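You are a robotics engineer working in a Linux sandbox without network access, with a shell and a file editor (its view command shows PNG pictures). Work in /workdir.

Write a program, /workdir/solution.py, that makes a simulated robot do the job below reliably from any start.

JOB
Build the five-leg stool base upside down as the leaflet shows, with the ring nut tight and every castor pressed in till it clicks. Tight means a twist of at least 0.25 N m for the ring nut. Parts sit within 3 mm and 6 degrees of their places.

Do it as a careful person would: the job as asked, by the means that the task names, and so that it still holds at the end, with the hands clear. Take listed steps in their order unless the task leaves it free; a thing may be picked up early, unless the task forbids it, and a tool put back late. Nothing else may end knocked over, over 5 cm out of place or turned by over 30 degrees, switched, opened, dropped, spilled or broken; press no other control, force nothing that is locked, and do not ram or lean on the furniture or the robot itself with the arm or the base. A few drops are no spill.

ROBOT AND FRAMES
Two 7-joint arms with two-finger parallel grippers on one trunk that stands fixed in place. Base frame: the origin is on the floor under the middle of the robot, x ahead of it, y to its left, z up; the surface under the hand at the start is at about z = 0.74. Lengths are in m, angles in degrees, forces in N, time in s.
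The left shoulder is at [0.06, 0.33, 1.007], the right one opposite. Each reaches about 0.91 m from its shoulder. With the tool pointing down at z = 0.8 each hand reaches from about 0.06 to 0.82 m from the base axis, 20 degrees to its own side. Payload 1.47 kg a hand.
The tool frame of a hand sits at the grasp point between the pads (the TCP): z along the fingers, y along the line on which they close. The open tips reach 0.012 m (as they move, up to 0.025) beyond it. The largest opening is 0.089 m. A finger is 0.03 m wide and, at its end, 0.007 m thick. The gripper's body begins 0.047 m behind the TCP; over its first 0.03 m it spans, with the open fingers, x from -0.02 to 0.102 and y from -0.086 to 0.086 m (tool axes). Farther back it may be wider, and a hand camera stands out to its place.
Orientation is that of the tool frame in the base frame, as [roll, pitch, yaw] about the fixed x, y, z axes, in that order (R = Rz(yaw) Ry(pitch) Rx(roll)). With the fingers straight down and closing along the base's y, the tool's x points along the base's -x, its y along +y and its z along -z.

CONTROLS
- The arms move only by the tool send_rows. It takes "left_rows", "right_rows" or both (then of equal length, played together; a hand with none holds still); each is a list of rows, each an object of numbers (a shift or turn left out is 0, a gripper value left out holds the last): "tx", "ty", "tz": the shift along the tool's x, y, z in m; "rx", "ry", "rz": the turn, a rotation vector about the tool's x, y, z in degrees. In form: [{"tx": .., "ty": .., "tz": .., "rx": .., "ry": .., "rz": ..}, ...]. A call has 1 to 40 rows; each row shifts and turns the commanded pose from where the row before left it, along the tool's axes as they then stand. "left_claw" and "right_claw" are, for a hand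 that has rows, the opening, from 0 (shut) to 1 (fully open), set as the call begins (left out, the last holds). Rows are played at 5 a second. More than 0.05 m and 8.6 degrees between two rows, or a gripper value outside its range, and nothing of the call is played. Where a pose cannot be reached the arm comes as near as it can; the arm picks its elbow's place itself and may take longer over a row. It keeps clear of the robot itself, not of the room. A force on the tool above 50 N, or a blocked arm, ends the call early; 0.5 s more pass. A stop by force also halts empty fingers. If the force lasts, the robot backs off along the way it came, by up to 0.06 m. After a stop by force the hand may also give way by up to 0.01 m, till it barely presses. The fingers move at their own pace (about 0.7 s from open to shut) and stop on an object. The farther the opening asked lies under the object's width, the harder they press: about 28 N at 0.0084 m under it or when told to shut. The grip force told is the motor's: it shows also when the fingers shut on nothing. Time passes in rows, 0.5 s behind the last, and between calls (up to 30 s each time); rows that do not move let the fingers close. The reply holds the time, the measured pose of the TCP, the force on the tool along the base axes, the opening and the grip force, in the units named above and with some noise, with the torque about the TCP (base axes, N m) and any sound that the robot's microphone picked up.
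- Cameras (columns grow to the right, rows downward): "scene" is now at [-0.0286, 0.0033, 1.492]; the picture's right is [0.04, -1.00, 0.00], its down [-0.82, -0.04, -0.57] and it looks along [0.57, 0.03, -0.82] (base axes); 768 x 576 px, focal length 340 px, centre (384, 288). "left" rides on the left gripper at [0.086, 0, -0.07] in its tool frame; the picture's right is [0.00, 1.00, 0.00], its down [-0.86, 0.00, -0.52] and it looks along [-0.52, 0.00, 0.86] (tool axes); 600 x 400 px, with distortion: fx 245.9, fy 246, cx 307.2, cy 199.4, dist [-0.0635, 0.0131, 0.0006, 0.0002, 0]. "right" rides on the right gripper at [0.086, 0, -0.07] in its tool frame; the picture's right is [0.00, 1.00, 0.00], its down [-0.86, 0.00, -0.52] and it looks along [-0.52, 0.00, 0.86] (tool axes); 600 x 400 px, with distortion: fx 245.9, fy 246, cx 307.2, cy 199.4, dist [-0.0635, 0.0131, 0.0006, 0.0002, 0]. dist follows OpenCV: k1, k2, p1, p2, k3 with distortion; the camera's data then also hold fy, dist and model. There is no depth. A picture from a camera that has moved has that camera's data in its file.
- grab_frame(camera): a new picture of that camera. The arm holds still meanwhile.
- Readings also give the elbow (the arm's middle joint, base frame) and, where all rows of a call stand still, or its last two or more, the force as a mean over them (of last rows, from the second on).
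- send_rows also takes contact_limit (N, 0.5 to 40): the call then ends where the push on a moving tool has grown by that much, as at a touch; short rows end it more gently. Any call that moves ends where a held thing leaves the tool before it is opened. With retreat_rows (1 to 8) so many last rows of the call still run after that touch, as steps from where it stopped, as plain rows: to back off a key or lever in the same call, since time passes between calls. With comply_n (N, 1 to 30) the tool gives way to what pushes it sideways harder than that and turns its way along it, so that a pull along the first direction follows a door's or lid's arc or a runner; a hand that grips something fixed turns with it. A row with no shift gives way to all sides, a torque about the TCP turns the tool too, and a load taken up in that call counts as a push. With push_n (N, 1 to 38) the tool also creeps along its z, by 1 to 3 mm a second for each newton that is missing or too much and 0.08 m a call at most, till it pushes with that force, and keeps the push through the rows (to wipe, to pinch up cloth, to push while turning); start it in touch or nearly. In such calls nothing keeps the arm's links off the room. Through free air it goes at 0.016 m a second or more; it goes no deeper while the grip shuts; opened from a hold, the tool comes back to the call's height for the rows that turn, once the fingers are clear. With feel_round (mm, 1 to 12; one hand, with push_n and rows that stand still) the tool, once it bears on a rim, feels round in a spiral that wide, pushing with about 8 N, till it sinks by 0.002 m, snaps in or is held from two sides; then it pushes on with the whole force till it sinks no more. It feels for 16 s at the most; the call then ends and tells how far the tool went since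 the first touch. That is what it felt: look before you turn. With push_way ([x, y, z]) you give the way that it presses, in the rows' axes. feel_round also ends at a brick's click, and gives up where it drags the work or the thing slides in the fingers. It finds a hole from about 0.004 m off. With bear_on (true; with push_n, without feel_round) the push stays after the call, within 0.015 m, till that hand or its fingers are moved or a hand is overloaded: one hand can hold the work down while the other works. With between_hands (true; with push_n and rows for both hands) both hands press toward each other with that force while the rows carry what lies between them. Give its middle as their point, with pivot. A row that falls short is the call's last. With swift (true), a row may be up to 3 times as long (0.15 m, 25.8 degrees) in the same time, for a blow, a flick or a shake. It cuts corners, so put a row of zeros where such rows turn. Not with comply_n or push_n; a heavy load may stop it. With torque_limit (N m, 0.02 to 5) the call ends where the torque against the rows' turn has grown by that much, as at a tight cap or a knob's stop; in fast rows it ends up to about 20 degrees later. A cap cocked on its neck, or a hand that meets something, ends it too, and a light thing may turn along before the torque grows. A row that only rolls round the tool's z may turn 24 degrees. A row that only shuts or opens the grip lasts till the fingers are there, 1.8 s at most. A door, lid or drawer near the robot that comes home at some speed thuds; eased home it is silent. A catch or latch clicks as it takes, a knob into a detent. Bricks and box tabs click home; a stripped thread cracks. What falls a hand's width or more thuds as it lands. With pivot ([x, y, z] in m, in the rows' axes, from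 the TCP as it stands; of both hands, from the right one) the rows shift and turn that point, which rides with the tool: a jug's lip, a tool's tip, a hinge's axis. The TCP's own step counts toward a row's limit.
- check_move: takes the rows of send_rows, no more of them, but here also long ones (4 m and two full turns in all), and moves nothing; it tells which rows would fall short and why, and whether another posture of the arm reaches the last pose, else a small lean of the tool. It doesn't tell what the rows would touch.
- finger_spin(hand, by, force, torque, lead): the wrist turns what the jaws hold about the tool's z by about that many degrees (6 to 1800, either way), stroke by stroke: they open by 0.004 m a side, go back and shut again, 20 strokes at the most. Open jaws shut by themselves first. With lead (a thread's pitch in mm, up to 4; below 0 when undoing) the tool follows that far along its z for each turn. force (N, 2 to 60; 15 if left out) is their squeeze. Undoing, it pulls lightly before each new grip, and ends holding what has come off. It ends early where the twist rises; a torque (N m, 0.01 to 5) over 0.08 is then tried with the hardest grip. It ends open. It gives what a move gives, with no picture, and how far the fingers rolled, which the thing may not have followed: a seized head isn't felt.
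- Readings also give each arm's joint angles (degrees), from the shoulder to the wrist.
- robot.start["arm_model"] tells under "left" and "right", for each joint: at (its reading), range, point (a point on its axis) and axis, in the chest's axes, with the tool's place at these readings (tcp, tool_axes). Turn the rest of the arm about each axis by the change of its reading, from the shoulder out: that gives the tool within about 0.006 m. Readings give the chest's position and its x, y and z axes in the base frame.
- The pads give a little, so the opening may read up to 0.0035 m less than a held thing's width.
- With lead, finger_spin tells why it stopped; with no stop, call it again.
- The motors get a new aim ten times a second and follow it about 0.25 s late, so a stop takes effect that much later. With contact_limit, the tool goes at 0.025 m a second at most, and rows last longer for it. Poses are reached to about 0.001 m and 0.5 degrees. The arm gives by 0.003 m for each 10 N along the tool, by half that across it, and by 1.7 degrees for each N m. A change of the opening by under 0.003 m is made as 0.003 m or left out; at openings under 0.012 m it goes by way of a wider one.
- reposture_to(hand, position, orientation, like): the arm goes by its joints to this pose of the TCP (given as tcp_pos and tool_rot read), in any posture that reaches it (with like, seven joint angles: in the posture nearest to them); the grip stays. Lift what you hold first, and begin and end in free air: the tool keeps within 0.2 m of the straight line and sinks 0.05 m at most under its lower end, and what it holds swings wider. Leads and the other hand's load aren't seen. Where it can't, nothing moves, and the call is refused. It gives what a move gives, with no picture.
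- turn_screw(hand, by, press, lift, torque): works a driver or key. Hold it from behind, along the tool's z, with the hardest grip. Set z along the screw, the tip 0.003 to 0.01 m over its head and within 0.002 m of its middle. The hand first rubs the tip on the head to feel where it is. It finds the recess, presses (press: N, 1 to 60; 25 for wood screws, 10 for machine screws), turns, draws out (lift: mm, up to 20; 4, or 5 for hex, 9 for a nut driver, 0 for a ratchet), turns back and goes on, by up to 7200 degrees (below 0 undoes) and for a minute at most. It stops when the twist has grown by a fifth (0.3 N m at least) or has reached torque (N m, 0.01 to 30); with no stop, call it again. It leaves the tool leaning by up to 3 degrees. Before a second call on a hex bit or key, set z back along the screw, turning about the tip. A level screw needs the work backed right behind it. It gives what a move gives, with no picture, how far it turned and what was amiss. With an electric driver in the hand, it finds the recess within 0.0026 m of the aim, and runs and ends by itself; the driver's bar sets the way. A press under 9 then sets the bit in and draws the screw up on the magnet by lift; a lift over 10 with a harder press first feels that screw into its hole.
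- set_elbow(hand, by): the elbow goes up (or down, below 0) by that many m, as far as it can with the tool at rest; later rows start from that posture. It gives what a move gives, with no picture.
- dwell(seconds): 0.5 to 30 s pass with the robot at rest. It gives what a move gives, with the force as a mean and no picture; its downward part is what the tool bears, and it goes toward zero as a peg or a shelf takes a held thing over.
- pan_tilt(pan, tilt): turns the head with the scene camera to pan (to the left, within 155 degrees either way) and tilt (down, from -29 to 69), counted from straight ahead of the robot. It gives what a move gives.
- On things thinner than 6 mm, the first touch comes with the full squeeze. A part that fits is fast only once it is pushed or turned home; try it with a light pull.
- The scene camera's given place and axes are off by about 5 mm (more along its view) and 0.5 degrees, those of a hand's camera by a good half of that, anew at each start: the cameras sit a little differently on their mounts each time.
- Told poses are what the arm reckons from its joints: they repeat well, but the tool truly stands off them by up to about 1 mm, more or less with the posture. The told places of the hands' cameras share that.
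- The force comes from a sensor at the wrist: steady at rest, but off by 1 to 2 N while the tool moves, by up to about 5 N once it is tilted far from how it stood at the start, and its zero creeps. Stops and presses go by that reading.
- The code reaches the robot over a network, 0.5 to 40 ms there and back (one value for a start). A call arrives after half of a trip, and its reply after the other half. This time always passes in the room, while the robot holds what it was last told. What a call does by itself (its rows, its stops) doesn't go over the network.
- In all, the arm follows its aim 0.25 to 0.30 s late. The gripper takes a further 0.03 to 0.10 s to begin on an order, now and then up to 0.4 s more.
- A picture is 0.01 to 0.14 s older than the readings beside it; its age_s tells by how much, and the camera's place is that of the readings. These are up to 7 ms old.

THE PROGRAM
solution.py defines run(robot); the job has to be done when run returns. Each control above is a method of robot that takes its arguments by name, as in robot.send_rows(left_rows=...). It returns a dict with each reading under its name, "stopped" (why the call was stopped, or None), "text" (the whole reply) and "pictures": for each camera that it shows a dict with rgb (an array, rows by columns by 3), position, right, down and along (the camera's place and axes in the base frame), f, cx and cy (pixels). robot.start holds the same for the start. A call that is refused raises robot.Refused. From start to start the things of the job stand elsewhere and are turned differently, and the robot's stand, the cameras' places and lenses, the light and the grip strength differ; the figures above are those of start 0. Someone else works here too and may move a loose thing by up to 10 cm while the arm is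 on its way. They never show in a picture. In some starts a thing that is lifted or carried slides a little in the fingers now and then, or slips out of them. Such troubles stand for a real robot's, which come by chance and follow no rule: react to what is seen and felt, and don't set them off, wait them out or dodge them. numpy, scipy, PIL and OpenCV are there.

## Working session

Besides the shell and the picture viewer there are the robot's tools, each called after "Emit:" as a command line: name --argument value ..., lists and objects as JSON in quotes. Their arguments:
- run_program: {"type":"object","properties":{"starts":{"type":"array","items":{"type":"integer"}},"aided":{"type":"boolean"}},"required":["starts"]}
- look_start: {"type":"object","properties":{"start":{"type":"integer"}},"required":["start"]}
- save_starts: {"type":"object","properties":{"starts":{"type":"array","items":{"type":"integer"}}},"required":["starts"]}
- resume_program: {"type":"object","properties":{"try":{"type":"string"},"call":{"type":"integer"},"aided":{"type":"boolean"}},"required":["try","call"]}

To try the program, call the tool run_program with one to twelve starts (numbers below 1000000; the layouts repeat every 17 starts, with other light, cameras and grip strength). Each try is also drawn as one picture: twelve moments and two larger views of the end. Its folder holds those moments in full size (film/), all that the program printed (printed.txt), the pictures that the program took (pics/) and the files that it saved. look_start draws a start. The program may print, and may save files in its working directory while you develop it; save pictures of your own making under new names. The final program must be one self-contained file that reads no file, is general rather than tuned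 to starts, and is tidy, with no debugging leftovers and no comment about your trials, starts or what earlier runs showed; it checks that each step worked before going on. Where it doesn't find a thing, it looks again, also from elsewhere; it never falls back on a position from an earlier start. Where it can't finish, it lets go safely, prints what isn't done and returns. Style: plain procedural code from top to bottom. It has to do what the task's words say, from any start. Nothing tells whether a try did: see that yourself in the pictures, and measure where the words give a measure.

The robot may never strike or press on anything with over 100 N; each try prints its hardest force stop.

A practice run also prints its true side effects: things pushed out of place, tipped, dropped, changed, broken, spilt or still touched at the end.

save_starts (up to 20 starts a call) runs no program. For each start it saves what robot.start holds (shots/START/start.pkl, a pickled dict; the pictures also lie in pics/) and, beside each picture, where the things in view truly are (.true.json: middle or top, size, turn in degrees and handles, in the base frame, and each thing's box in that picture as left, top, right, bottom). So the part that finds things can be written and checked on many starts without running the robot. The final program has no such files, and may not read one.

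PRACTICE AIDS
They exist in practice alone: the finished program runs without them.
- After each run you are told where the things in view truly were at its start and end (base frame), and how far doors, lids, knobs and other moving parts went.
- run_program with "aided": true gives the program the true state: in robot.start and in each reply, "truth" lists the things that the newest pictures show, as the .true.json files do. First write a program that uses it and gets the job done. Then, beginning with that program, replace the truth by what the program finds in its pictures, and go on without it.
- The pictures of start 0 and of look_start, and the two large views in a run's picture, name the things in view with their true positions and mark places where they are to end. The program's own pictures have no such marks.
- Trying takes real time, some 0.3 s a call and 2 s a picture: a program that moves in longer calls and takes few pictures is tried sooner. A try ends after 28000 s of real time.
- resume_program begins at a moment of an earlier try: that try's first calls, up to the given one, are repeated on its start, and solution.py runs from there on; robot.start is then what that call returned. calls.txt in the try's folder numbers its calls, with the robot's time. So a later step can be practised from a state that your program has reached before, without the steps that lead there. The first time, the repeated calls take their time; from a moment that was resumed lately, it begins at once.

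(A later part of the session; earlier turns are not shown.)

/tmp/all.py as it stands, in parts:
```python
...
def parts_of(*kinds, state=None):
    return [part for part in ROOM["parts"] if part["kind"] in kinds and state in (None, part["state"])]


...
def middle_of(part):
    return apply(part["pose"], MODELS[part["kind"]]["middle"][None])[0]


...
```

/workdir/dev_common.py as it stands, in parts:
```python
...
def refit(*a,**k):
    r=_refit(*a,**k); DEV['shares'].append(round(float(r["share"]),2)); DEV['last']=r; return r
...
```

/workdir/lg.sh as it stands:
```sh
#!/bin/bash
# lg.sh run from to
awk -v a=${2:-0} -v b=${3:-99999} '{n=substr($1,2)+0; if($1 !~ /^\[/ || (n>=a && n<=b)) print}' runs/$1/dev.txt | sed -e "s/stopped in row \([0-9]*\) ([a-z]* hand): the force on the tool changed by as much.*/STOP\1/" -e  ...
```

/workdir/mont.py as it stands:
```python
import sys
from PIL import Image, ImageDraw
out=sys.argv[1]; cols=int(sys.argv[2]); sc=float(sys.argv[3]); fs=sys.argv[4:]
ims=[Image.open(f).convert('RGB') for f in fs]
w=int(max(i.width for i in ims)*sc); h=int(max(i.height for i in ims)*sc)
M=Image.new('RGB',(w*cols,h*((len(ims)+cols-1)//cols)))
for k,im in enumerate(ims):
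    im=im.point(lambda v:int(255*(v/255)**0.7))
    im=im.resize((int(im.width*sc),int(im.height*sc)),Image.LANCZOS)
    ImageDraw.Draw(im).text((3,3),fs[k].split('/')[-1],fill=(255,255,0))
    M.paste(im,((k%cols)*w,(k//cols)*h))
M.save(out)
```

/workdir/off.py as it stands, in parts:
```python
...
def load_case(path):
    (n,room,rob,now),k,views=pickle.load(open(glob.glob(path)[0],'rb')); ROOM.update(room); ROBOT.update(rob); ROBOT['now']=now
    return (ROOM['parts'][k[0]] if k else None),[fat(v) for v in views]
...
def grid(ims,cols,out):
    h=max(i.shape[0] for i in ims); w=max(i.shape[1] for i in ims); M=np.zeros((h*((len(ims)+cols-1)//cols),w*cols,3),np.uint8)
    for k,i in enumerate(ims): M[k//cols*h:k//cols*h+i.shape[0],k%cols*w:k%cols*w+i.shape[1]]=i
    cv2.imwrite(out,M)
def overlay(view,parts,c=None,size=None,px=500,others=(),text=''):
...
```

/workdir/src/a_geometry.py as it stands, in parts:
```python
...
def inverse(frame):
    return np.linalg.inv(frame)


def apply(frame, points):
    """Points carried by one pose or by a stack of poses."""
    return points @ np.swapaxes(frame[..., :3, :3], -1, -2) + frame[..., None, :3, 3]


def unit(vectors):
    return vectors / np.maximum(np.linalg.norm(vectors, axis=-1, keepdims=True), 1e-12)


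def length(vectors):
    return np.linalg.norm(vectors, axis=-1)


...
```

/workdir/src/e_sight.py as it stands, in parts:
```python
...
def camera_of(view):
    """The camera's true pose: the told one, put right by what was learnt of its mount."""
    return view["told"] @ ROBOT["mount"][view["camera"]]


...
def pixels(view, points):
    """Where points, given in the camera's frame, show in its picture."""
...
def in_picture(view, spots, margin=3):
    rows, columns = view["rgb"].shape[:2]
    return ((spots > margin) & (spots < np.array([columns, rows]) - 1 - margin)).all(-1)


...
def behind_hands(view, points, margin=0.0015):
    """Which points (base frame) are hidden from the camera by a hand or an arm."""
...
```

View /workdir/v/a.png

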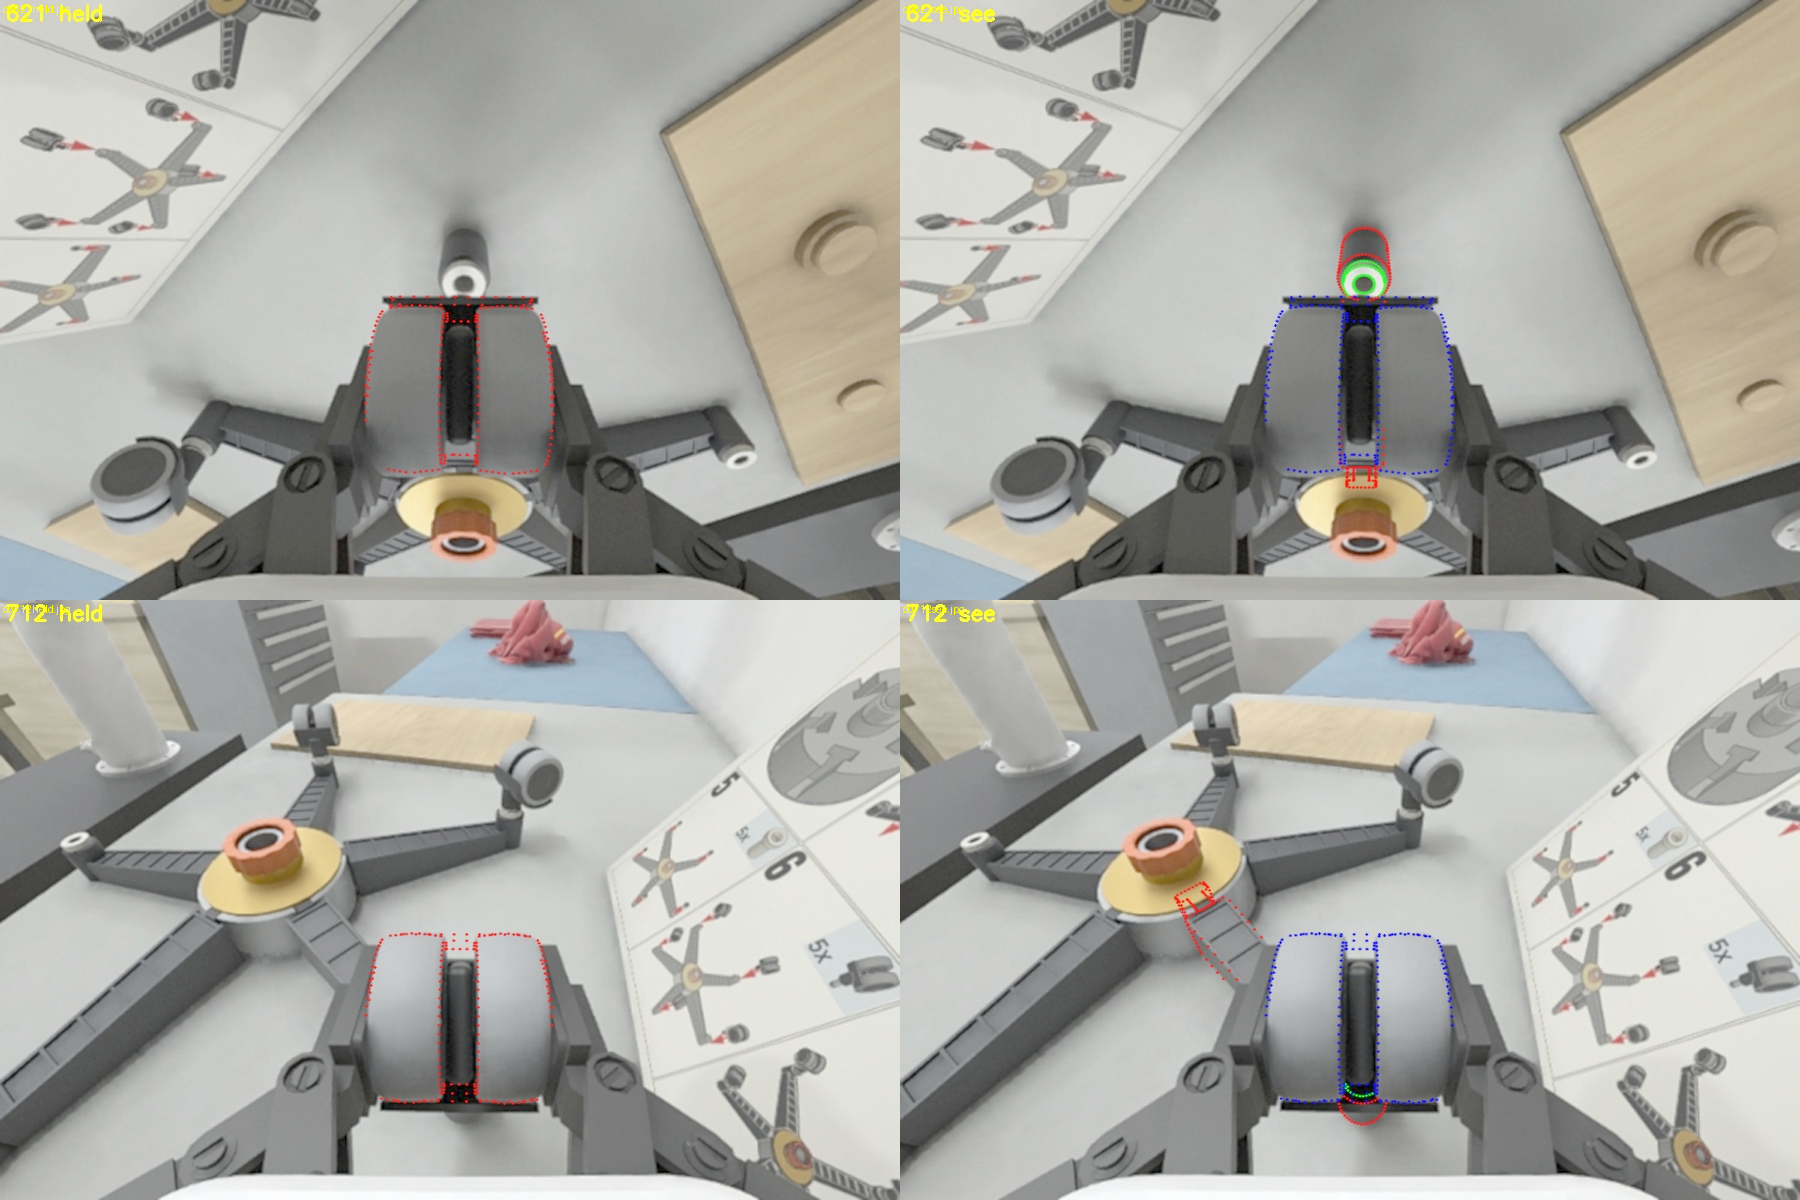

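```bash
cd /workdir; grep -h -B1 -E "feel_round" runs/020_start{35,43,37,36}/dev.txt | cut -c1-330 | sed -e "s/'//g; s/stopped in row/ROW/; s/the force on the tool changed by as much.*//" | grep -v "^--" | cut -c1-300 | tail -n 34; sed -n 622,628p runs/020_start35/calls.txt | cut -c1-200
```

```text
[246 t344]        right {contact_limit: 5, comply_n: 2} F [-0.2, 0.0, -0.3] w 56.4 z 841.8 Tz 0.0 ROW 6 (right hand): 
[247 t350]        right {push_n: 8, feel_round: 4, push_way: [-0.05, 0.01, 1.0]} F [-0.2, -0.1, 0.4] w 55.6 z 833.9 Tz 0.03 the right tool went since the first touch: [-0.0007, -0.0006, -0.0049] | ROW 5 (right hand): it sank and bears again, or is held from two sides; the commanded pose is now the m
[623 t930]        right {contact_limit: 5, comply_n: 2} F [-0.8, -0.1, 0.5] w 48.0 z 852.6 Tz 0.0 ROW 6 (right hand): 
[624 t947]        right {push_n: 8, feel_round: 4, push_way: [0.03, 0.02, 1.0]} F [-0.8, 0.2, 6.9] w 48.0 z 851.9 Tz -0.01 the right tool went since the first touch: [-0.0007, 0.0001, -0.0005]
[625 t948]        right {contact_limit: 7, comply_n: 2} F [-0.8, -0.6, 1.8] w 48.0 z 852.3 Tz -0.01 ROW 3 (right hand): 
[626 t965]        right {push_n: 8, feel_round: 4, push_way: [0.03, 0.03, 1.0]} F [-1.3, 0.6, 7.2] w 48.0 z 851.5 Tz -0.01 the right tool went since the first touch: [0.0004, -0.0001, -0.0005]
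[715 t1131]        right {contact_limit: 5, comply_n: 2} F [-1.8, -0.3, 1.9] w 48.0 z 844.0 Tz -0.3 ROW 5 (right hand): 
[716 t1148]        right {push_n: 8, feel_round: 4, push_way: [-0.97, 0.01, 0.23]} F [-2.0, -2.3, 8.7] w 48.0 z 843.3 Tz -0.27 the right tool went since the first touch: [-0.0006, 0.0003, -0.0006]
[717 t1149]        right {contact_limit: 7, comply_n: 2} F [-1.9, -0.9, 1.9] w 48.0 z 843.4 Tz -0.31 ROW 3 (right hand): 
[718 t1166]        right {push_n: 8, feel_round: 4, push_way: [-0.98, -0.0, 0.22]} F [-2.9, -2.0, 8.5] w 48.0 z 843.2 Tz -0.26 the right tool went since the first touch: [0.0004, 0.0008, -0.0003]
[549 t826]        right {contact_limit: 5, comply_n: 2} F [0.5, 0.1, 0.7] w 47.9 z 857.7 Tz 0.04 ROW 3 (right hand): 
[550 t829]        right {push_n: 8, feel_round: 4, push_way: [-0.44, -0.01, 0.9]} F [0.3, -0.3, 1.8] w 47.9 z 850.9 Tz 0.03 the right tool went since the first touch: [0.002, 0.0013, -0.0066] | ROW 5 (right hand): it sank and bears again, or is held from two sides; the commanded pose is now the meas
[551 t831]        right {contact_limit: 7, comply_n: 2} F [0.5, 0.1, 1.9] w 47.9 z 850.8 Tz 0.03 ROW 4 (right hand): 
[552 t848]        right {push_n: 8, feel_round: 4, push_way: [-0.46, -0.0, 0.89]} F [2.6, 0.8, 7.9] w 47.9 z 849.7 Tz 0.04 the right tool went since the first touch: [-0.0003, -0.0046, -0.0008]
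[646 t1012]        right {contact_limit: 5, comply_n: 2} F [0.7, -0.7, 0.9] w 47.9 z 852.1 Tz 0.04 ROW 5 (right hand): 
[647 t1030]        right {push_n: 8, feel_round: 4, push_way: [-0.24, 0.01, 0.97]} F [-0.2, 6.2, 8.8] w 47.9 z 851.0 Tz 0.06 the right tool went since the first touch: [-0.0018, -0.0037, -0.0009]
[648 t1031]        right {contact_limit: 7, comply_n: 2} F [1.0, 0.3, 1.0] w 47.9 z 851.3 Tz 0.06 ROW 3 (right hand): 
[649 t1048]        right {push_n: 8, feel_round: 4, push_way: [-0.27, -0.01, 0.96]} F [-0.5, -0.5, 8.6] w 47.9 z 850.9 Tz 0.05 the right tool went since the first touch: [-0.0002, 0.0002, -0.0004]
[708 t1153]        right {contact_limit: 5, comply_n: 2} F [1.1, -0.5, 0.8] w 47.9 z 853.1 Tz 0.15 ROW 4 (right hand): 
[709 t1163]        right {push_n: 8, feel_round: 4, push_way: [-0.98, 0.01, 0.22]} F [3.0, 1.2, 7.6] w 47.9 z 852.7 Tz 0.13 the right tool went since the first touch: [0.007, -0.0058, -0.0001]
[710 t1164]        right {contact_limit: 7, comply_n: 2} F [1.1, -0.6, 1.5] w 47.9 z 852.9 Tz 0.19 ROW 3 (right hand): 
[711 t1169]        right {push_n: 8, feel_round: 4, push_way: [-0.98, 0.0, 0.21]} F [1.3, -0.8, 0.8] w 47.9 z 833.2 Tz 0.17 the right tool went since the first touch: [0.0015, -0.0045, -0.0194] | ROW 5 (right hand): it sank and bears again, or is held from two sides; the commanded pose is now the me
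[262 t363]        left {contact_limit: 5, comply_n: 2} F [0.7, -0.7, -1.8] w 34.0 z 815.5 Tz 0.02 ROW 5 (left hand): 
[263 t382]        left {push_n: 8, feel_round: 4, push_way: [-0.23, -0.0, 0.97]} F [2.4, -2.2, 1.5] w 34.0 z 780.4 Tz -0.03 the left tool went since the first touch: [0.003, 0.0061, -0.0004]
[597 t908]        right {contact_limit: 5, comply_n: 2} F [-0.9, 0.0, -1.4] w 23.6 z 825.3 Tz 0.04 ROW 4 (right hand): 
[598 t927]        right {push_n: 8, feel_round: 4, push_way: [0.25, 0.01, 0.97]} F [-0.3, -4.7, 8.7] w 23.6 z 806.1 Tz -0.01 the right tool went since the first touch: [-0.0025, 0.0008, 0.0]
[698 t1115]        right {contact_limit: 5, comply_n: 2} F [-0.8, 0.9, -0.9] w 48.0 z 839.0 Tz -0.03 ROW 9 (right hand): 
[699 t1132]        right {push_n: 8, feel_round: 4, push_way: [-0.53, 0.01, 0.85]} F [0.5, -0.6, 6.2] w 48.0 z 837.1 Tz -0.05 the right tool went since the first touch: [-0.0002, -0.0011, -0.001]
[700 t1133]        right {contact_limit: 7, comply_n: 2} F [0.3, -0.1, 6.3] w 48.0 z 837.0 Tz -0.06 
[701 t1150]        right {push_n: 8, feel_round: 4, push_way: [-0.53, 0.0, 0.85]} F [-0.7, 0.3, 6.8] w 48.0 z 836.9 Tz -0.05 the right tool went since the first touch: [-0.0007, 0.0005, -0.0001]
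[209 t294]        left {contact_limit: 5, comply_n: 2} F [0.4, 0.2, -1.4] w 34.0 z 823.6 Tz -0.01 ROW 3 (left hand): 
[210 t308]        left {push_n: 8, feel_round: 4, push_way: [-0.07, -0.0, 1.0]} F [0.2, 0.2, 0.3] w 34.0 z 815.9 Tz -0.01 the left tool went since the first touch: [-0.0003, -0.0065, -0.0063] | ROW 5 (left hand): it sank and bears again, or is held from two sides; the commanded pose is now the measu
[211 t309]        left {contact_limit: 7, comply_n: 2} F [1.0, -0.5, 0.3] w 34.0 z 815.6 Tz -0.01 ROW 3 (left hand): 
[212 t314]        left {push_n: 8, feel_round: 4, push_way: [-0.09, 0.01, 1.0]} F [0.7, -0.6, 0.7] w 34.0 z 809.9 Tz 0.02 the left tool went since the first touch: [-0.0007, 0.0057, -0.0055] | ROW 5 (left hand): it sank and bears again, or is held from two sides; the commanded pose is now the measur
622 929.6 s send_rows
623 946.8 s send_rows
624 947.8 s send_rows
625 965.0 s send_rows
626 966.0 s send_rows
627 968.9 s send_rows
628 971.0 s reposture_to
```

```bash
cd /workdir; ./lg.sh 020_start36 690 790 200 | awk '/FIT_CASTOR/{f=1} f' | grep -v -E "see hub|FIND_STOOL" | head -50; grep -h trace runs/01[3-5]*/dev.txt | cut -c1-1200
```

```text
[386 t514] trace [(858.7, [-0.4, 1.1, 1.5]), (858.6, [-1.4, 0.3, 4.3]), (858.6, [-1.8, -0.1, 5.7]), (858.7, [-2.2, -0.2, 7.0]), (858.6, [-3.1, -0.3, 9.3]), (858.5, [-3.5, -0.5, 10.8]), (858.5, [-4.5, -1.3, 13.6]), (858.4, [-4.7, -1.5, 14.6]), (858.1, [-4.6, -1.6, 15.4]), (857.4, [-4.2, -2.2, 16.5]), (856.7, [-3.2, -2.0, 17.0]), (856.1, [-3.1, -2.5, 17.3]), (855.1, [-1.8, -2.5, 17.4]), (854.8, [-0.6, -2.6, 18.0]), (854.0, [-0.6, -2.8, 18.0]), (853.0, [0.2, -2.4, 18.7]), (852.1, [1.8, -2.0, 19.1]), (851.0, [1.7, -2.4, 19.1]), (849.8, [2.7, -1.9, 18.9]), (847.9, [5.0, -1.7, 18.5]), (846.8, [3.9, -2.4, 18.7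]), (844.8, [4.8, -1.6, 18.5]), (834.5, [0.7, -2.6, 10.5]), (834.5, [-0.1, -3.1, 11.8]), (834.4, [-1.0, -2.9, 14.2]), (833.9, [-0.8, -3.0, 14.9]), (833.4, [0.1, -2.8, 15.7]), (832.8, [-0.2, -3.3, 16.7]), (832.0, [0.0, -3.4, 17.6]), (831.0, [-0.1, -3.2, 17.4])]
```

```bash
cd /workdir; ./lg.sh 020_start36 640 760 180 | awk '/FIT_CASTOR/{f=1} f' | grep -v -E "see hub|FIND_STOOL" | head -42; echo ======; grep -h -E "^\S+ \S+ +castor " runs/020_start3[4-8]/dev.txt runs/020_start4*/dev.txt | cut -c1-230;  grep -h -E "grip right castor|grip left castor" runs/020_start{34,37,43}/dev.txt | cut -c1-120 | head -32
```

```text
671 FIT_CASTOR castor
671 grip right castor [470.3 -377.1 755] [.6 0 .8] fit cost .5 lean 10 w 48
676 see castor True [.59] [.2 .6 0 0 0 -.9]
678 right {cl: 5} F [-.6 1.1 -.2] w 59.2 z 819.9 Tz .06 
679 gripped True w 48.0
682 put [294.4 -8.2 741.4] [.6 0 .8] lean 10 cost 8.0 
684 held castor [.51] .51 [.3 1.1 -.3 -.9 .2 -.1] w 48.0
686 right {cl: 3} F [-.8 .1 -.3] w 48.0 z 804.8 Tz .03 STOP12
688 HUNT castor
697 found castor .51 [49.4 10.5 -33.8 2.4 3.1 -35.1] False
697 grip left castor [343.8 2.3 707.6] [.7 0 .7] fit cost .5 lean 13 w 48
702 see castor True [.55] [-.4 .8 2.4 -1.5 -.5 0]
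704 left {cl: 5} F [.1 -.1 -.4] w 59.2 z 774.3 Tz .02 
705 gripped True w 48.0
709 line_up leg [400.8 323.6 763.7] lean 30 cost .0
711 held castor [.46] .46 [5.4 .7 .1 -.4 4.8 .1] w 48.0
711 see leg True [.52] [.3 -.7 0 0 0 -.1]
714 held castor [.43] .43 [-.2 .6 -1 -.3 -.6 .2] w 48.0
714 see leg True [.57] [.2 .6 0 0 0 .1]
717 held castor [.47] .47 [4.2 .8 .1 -.5 3.3 0] w 48.0
717 see leg True [.6] [-1.8 5.1 0 0 0 -.1]
720 held castor [.47] .47 [-.8 .4 -1.1 -.4 -1.6 .1] w 48.0
720 see leg True [.46] [1.6 -5.5 0 0 0 0]
721 offset [.1 .1 60.3]
723 left {cl: 5 cn: 2} F [.2 -.2 -.9] w 48.0 z 831.7 Tz .0 
723 lowered [-.3 -.2 .1]
724 left {cl: 30} F [-.4 1.1 .6] w 48.0 z 816.0 Tz -.02 STOP16
725 left {cl: 38} F [-5.5 6.5 30.7] w 48.0 z 798.7 Tz -.17 
725 FAILED fit_castor the castor did not click
725 RECOVER castor
726 left {cl: 15} F [.3 -.1 -1.3] w 48.0 z 836.0 Tz -.02 
736 FAILED recover there is no place for the castor
736 RECOVER castor
739 left {cl: 15} F [.2 0 -1.4] w 48.0 z 1129.5 Tz .02 
749 FAILED recover there is no place for the castor
749 RECOVER castor
752 left {cl: 15} F [.3 .1 -1.3] w 48.0 z 1129.9 Tz .01 
======
[131 t160]    castor [405.9, -427.3, 809.0]/0.56F [574.2, -427.8, 808.9]/0.54F [658.8, -427.9, 809.8]/0.51F [490.4, -427.0, 810.5]/0.50F [395.0, -522.9, 766.7]/0.44
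[66 t76]    castor [398.3, -429.0, 807.8]/0.60F [482.9, -428.5, 808.3]/0.58F [311.5, -429.0, 808.2]/0.56F [565.6, -428.8, 810.4]/0.58F [636.4, -421.0, 804.0]/0.53
[66 t80]    castor [574.2, -378.2, 808.8]/0.58F [492.3, -378.1, 808.4]/0.55F [413.4, -373.8, 804.5]/0.51 [325.6, -332.8, 780.0]/0.50 [721.8, -398.4, 769.7]/0.47
[131 t164]    castor [506.8, -428.0, 809.4]/0.54F [673.0, -428.1, 810.2]/0.55F [588.8, -427.9, 810.3]/0.53F [820.8, -425.5, 763.9]/0.43 [453.2, -516.7, 765.2]/0.41
[66 t80]    castor [401.1, -432.9, 806.5]/0.58F [477.8, -439.6, 804.1]/0.56 [688.9, -442.2, 775.5]/0.49 [311.9, -436.9, 806.5]/0.51F [569.2, -464.2, 775.8]/0.44
[66 t80]    castor [459.4, -431.0, 806.9]/0.50F [374.2, -429.5, 807.6]/0.50F [541.5, -448.6, 803.6]/0.49 [691.7, -493.3, 763.3]/0.44 [288.8, -428.8, 807.7]/0.49F
[66 t81]    castor [640.8, -477.3, 809.1]/0.56F [551.9, -481.6, 804.4]/0.51 [707.9, -476.1, 803.9]/0.47 [831.2, -496.8, 776.5]/0.47 [463.3, -580.2, 764.0]/0.43
[131 t164]    castor [548.4, -385.2, 807.6]/0.58F [630.9, -380.8, 808.9]/0.56F [714.7, -376.5, 808.4]/0.55F [857.0, -407.7, 770.8]/0.49 [482.6, -480.2, 767.7]/0.46
[583 t833]   grip right castor [471.6, -425.8, 755.9] [-0.0, 0.0, 1.0] fit cost 1.0 lean 28 w 48
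[610 t870]   grip right castor [554.9, -427.4, 754.4] [-0.0, 0.0, 1.0] fit cost 0.8 lean 13 w 48
[638 t907]   grip right castor [639.2, -427.2, 755.5] [-0.0, 0.0, 1.0] fit cost 0.5 lean 3 w 48
[665 t942]   grip right castor [386.4, -427.1, 754.6] [-0.0, 0.0, 1.0] fit cost 0.5 lean 3 w 48
[685 t972]   grip right castor [358.5, -563.8, 785.0] [0.8, 0.0, -0.6] fetch cost 2.4 lean 15 w 72
[710 t1015]   grip right castor [501.7, -91.9, 782.4] [0.8, 0.0, -0.5] carry cost 1.5 lean 63 w 48
[738 t1069]   grip right castor [387.9, -169.5, 765.3] [0.0, 0.0, 1.0] fit cost 0.0 lean 0 w 48
[602 t931]   grip right castor [569.8, -427.3, 755.7] [-0.0, 0.0, 1.0] fit cost 0.2 lean 13 w 48
[627 t977]   grip left castor [577.1, -194.1, 744.7] [-0.8, -0.0, 0.6] fit cost 0.2 lean 37 w 48
[650 t1011]   grip right castor [653.9, -427.6, 755.7] [-0.0, 0.0, 1.0] fit cost 0.5 lean 28 w 48
[671 t1062]   grip right castor [486.3, -427.7, 755.4] [0.6, -0.0, 0.8] fit cost 0.8 lean 53 w 48
[672 t1065]   grip right castor [486.3, -427.7, 755.4] [0.6, -0.0, 0.8] fit cost 0.8 lean 53 w 48
[673 t1067]   grip right castor [486.3, -427.7, 755.4] [0.6, -0.0, 0.8] fit cost 0.0 lean 38 w 48
[730 t1195]   grip right castor [565.2, -116.6, 784.5] [0.8, 0.0, -0.6] carry cost 1.5 lean 65 w 48
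[798 t1294]   grip right castor [564.9, -115.9, 783.7] [0.8, -0.0, -0.6] carry cost 1.5 lean 64 w 48
[826 t1353]   grip right castor [564.9, -115.9, 783.6] [0.8, -0.0, -0.6] carry cost 1.5 lean 64 w 48
[854 t1407]   grip right castor [565.1, -115.6, 783.2] [0.8, -0.0, -0.6] carry cost 1.0 lean 4 w 48
[879 t1456]   grip right castor [406.8, -290.0, 793.6] [0.8, -0.0, -0.6] carry cost 1.5 lean 64 w 48
[880 t1473]   grip right castor [406.8, -290.0, 793.6] [0.8, -0.0, -0.6] carry cost 1.5 lean 64 w 48
[881 t1489]   grip right castor [406.8, -290.0, 793.6] [0.8, -0.0, -0.6] carry cost 1.5 lean 64 w 48
[882 t1505]   grip right castor [406.8, -290.0, 793.6] [0.8, -0.0, -0.6] carry cost 1.5 lean 64 w 48
[883 t1521]   grip right castor [406.8, -290.0, 793.6] [0.8, -0.0, -0.6] carry cost 1.0 lean 4 w 48
[908 t1567]   grip right castor [406.8, -289.3, 793.7] [0.8, -0.0, -0.5] carry cost 1.5 lean 63 w 48
[909 t1583]   grip right castor [406.8, -289.3, 793.7] [0.8, -0.0, -0.5] carry cost 1.5 lean 63 w 48
[910 t1599]   grip right castor [406.8, -289.3, 793.7] [0.8, -0.0, -0.5] carry cost 1.5 lean 63 w 48
[911 t1615]   grip right castor [406.8, -289.3, 793.7] [0.8, -0.0, -0.5] carry cost 1.5 lean 63 w 48
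[973 t1699]   grip right castor [406.8, -289.0, 794.2] [0.8, -0.0, -0.6] carry cost 1.0 lean 4 w 48
[998 t1745]   grip right castor [407.7, -289.5, 793.2] [0.8, -0.0, -0.5] carry cost 1.5 lean 63 w 48
[999 t1757]   grip right castor [407.7, -289.5, 793.2] [0.8, -0.0, -0.5] carry cost 1.5 lean 63 w 48
[1000 t1773]   grip right castor [407.7, -289.5, 793.2] [0.8, -0.0, -0.5] carry cost 1.5 lean 63 w 48
[1001 t1788]   grip right castor [407.7, -289.5, 793.2] [0.8, -0.0, -0.5] carry cost 1.5 lean 63 w 48
[1002 t1803]   grip right castor [407.7, -289.5, 793.2] [0.8, -0.0, -0.5] carry cost 1.0 lean 3 w 48
```

```bash
cd /workdir; cat t10.py; ls runs/020_start36/pics | head -5; ls runs/020_start36/pics | wc -l; cat runs/020_start36/pics/$(ls runs/020_start36/pics | grep json | sed -n 20p) | cut -c1-600; python mont.py v/a.png 2 1 runs/020_start36/o0676see.jpg runs/020_start36/o0702see.jpg runs/020_start35/o0659see.jpg runs/020_start37/o0802see.jpg 2>&1 | tail -1; ls runs/020_start37/o0[78]*
```

```text
exec(open('off.py').read())
ims=[]
for s in map(int,sys.argv[1:]):
    hub,views=load_case(f'runs/01[89]_start{s+17}/c*survey.pkl'); t=time.process_time()
    ok=[calibrate([v for v in views[-8:] if v['camera']==h],hub) for h in HANDS]
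    hub['pose']=level_fit(hub,views[-8:],[])['pose']
    ok.append(calibrate([v for v in views if v['camera']=='scene'],hub))
    note_parts(whole_table(views),*COUNTS)
    print(s,ok,'front %.3f wall %.3f'%(ROOM['front'],ROOM['wall']),'cpu %.0f'%(time.process_time()-t))
    out=[]
    for k in list(COUNTS)[2:]:
        T=[c for n,c,_,_ in TRUTH[s] if n==k]; o=[]
        for p in parts_of(k):
            d=min([box_middle(p)-c for c in T],key=length); o.append('%.2f%s%s'%(p['share'],'F'*p['firm'],('' if length(d)<.0025 else '(%.0f,%.0f,%.0f)'%tuple(1000*d)) if length(d)<.03 else '?'))
            if (not p['firm']) or length(d)>.004 and k!='castor': ims.append(overlay(best_views(views,middle_of(p),1)[0],[p],middle_of(p),.26 if k=='leg' else .12,150,text=f"{s} {p['share']:.2f}"))
        out.append(k[0].upper()+' '+' '.join(o)+' MISSING'*(COUNTS[k]-len(o)))
    print('   ',' | '.join(out).replace('-0,','0,').replace('-0)','0)').replace('0.','.'),flush=True)
    pickle.dump((dict(ROOM),ROOM['parts']),open(f'v/found{s}.pkl','wb'))
if ims: grid(ims,12,f'v/m{sys.argv[1]}.png')
000_left.json
000_left.png
000_right.json
000_right.png
000_scene.json
338
{"position": [0.4298, 0.2014, 0.9842], "right": [0.9075, 0.4201, 0.0043], "down": [0.4025, -0.8725, 0.2771], "along": [0.1202, -0.2497, -0.9609], "f": 245.9, "cx": 307.2, "cy": 199.4, "fy": 246.0, "dist": [-0.0635, 0.0131, 0.0006, 0.0002, 0], "model": "radial", "age_s": 0.034}
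runs/020_start37/o0707see.jpg
runs/020_start37/o0716held.jpg
runs/020_start37/o0734see.jpg
runs/020_start37/o0742see.jpg
runs/020_start37/o0802see.jpg
runs/020_start37/o0810see.jpg
runs/020_start37/o0830see.jpg
runs/020_start37/o0838see.jpg
runs/020_start37/o0858see.jpg
runs/020_start37/o0866held.jpg
runs/020_start37/o0887see.jpg
runs/020_start37/o0895held.jpg
```

View /workdir/v/a.png

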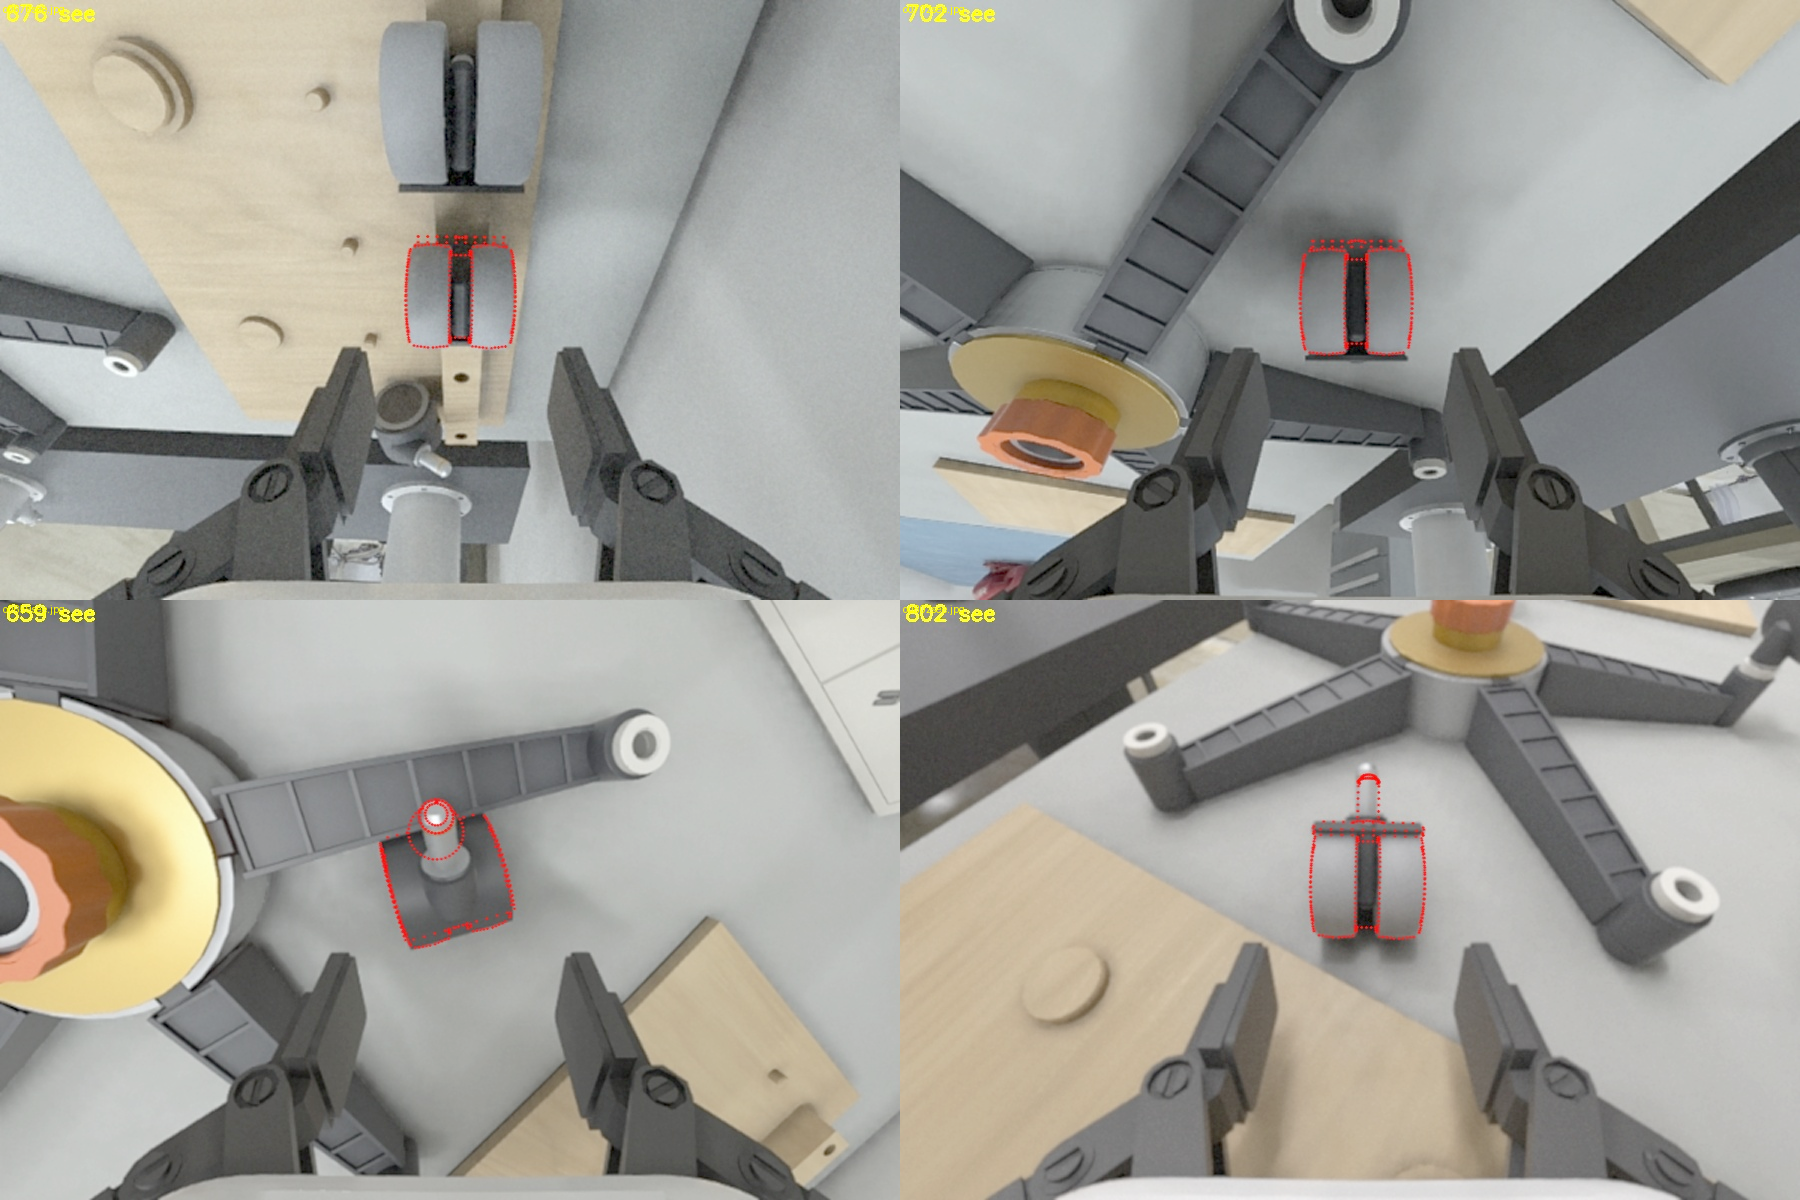

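```bash
cd /workdir; export OMP_NUM_THREADS=1; cat > t15.py <<'E'
exec(open('off.py').read())
# side views of built castors (known pose) and of rack castors
ims=[]; rows=[]
for f in sorted(glob.glob('runs/020_start34/c0[67]*see.pkl'))+sorted(glob.glob('runs/020_start35/c06[3-9]*see.pkl')):
    p,views=load_case(f)
    for c in parts_of('castor',state='built'):
        for v in views:
            cam=camera_of(v); m=middle_of(c); l=apply(inverse(cam),m[None])[0]
            if l[2]>0.05 and in_picture(v,pixels(v,l),40) and not behind_hands(v,apply(c['pose'],MODELS['castor']['skin'][:50])).any():
                d=unit(cam[:3,3]-m); rows.append((abs(d[2])+length(l)*2,f,v,c,dict(ROBOT['mount'])))
rows.sort(key=lambda r:r[0])
for sc,f,v,c,m in rows[:10]:
    ROBOT['mount']=m; fit=refit(c,[v],(3,3,1,1,1,3),CLOSE_UP)
    ims+= [overlay(v,[],middle_of(c)-.012*Z,.11,330,text=f[-14:]),overlay(v,[fit],middle_of(c)-.012*Z,.11,330,text='%.2f'%fit['share'])]
grid(ims[:12],6,'v/a.png')
E
python t15.py
```

```text
(no output)
```

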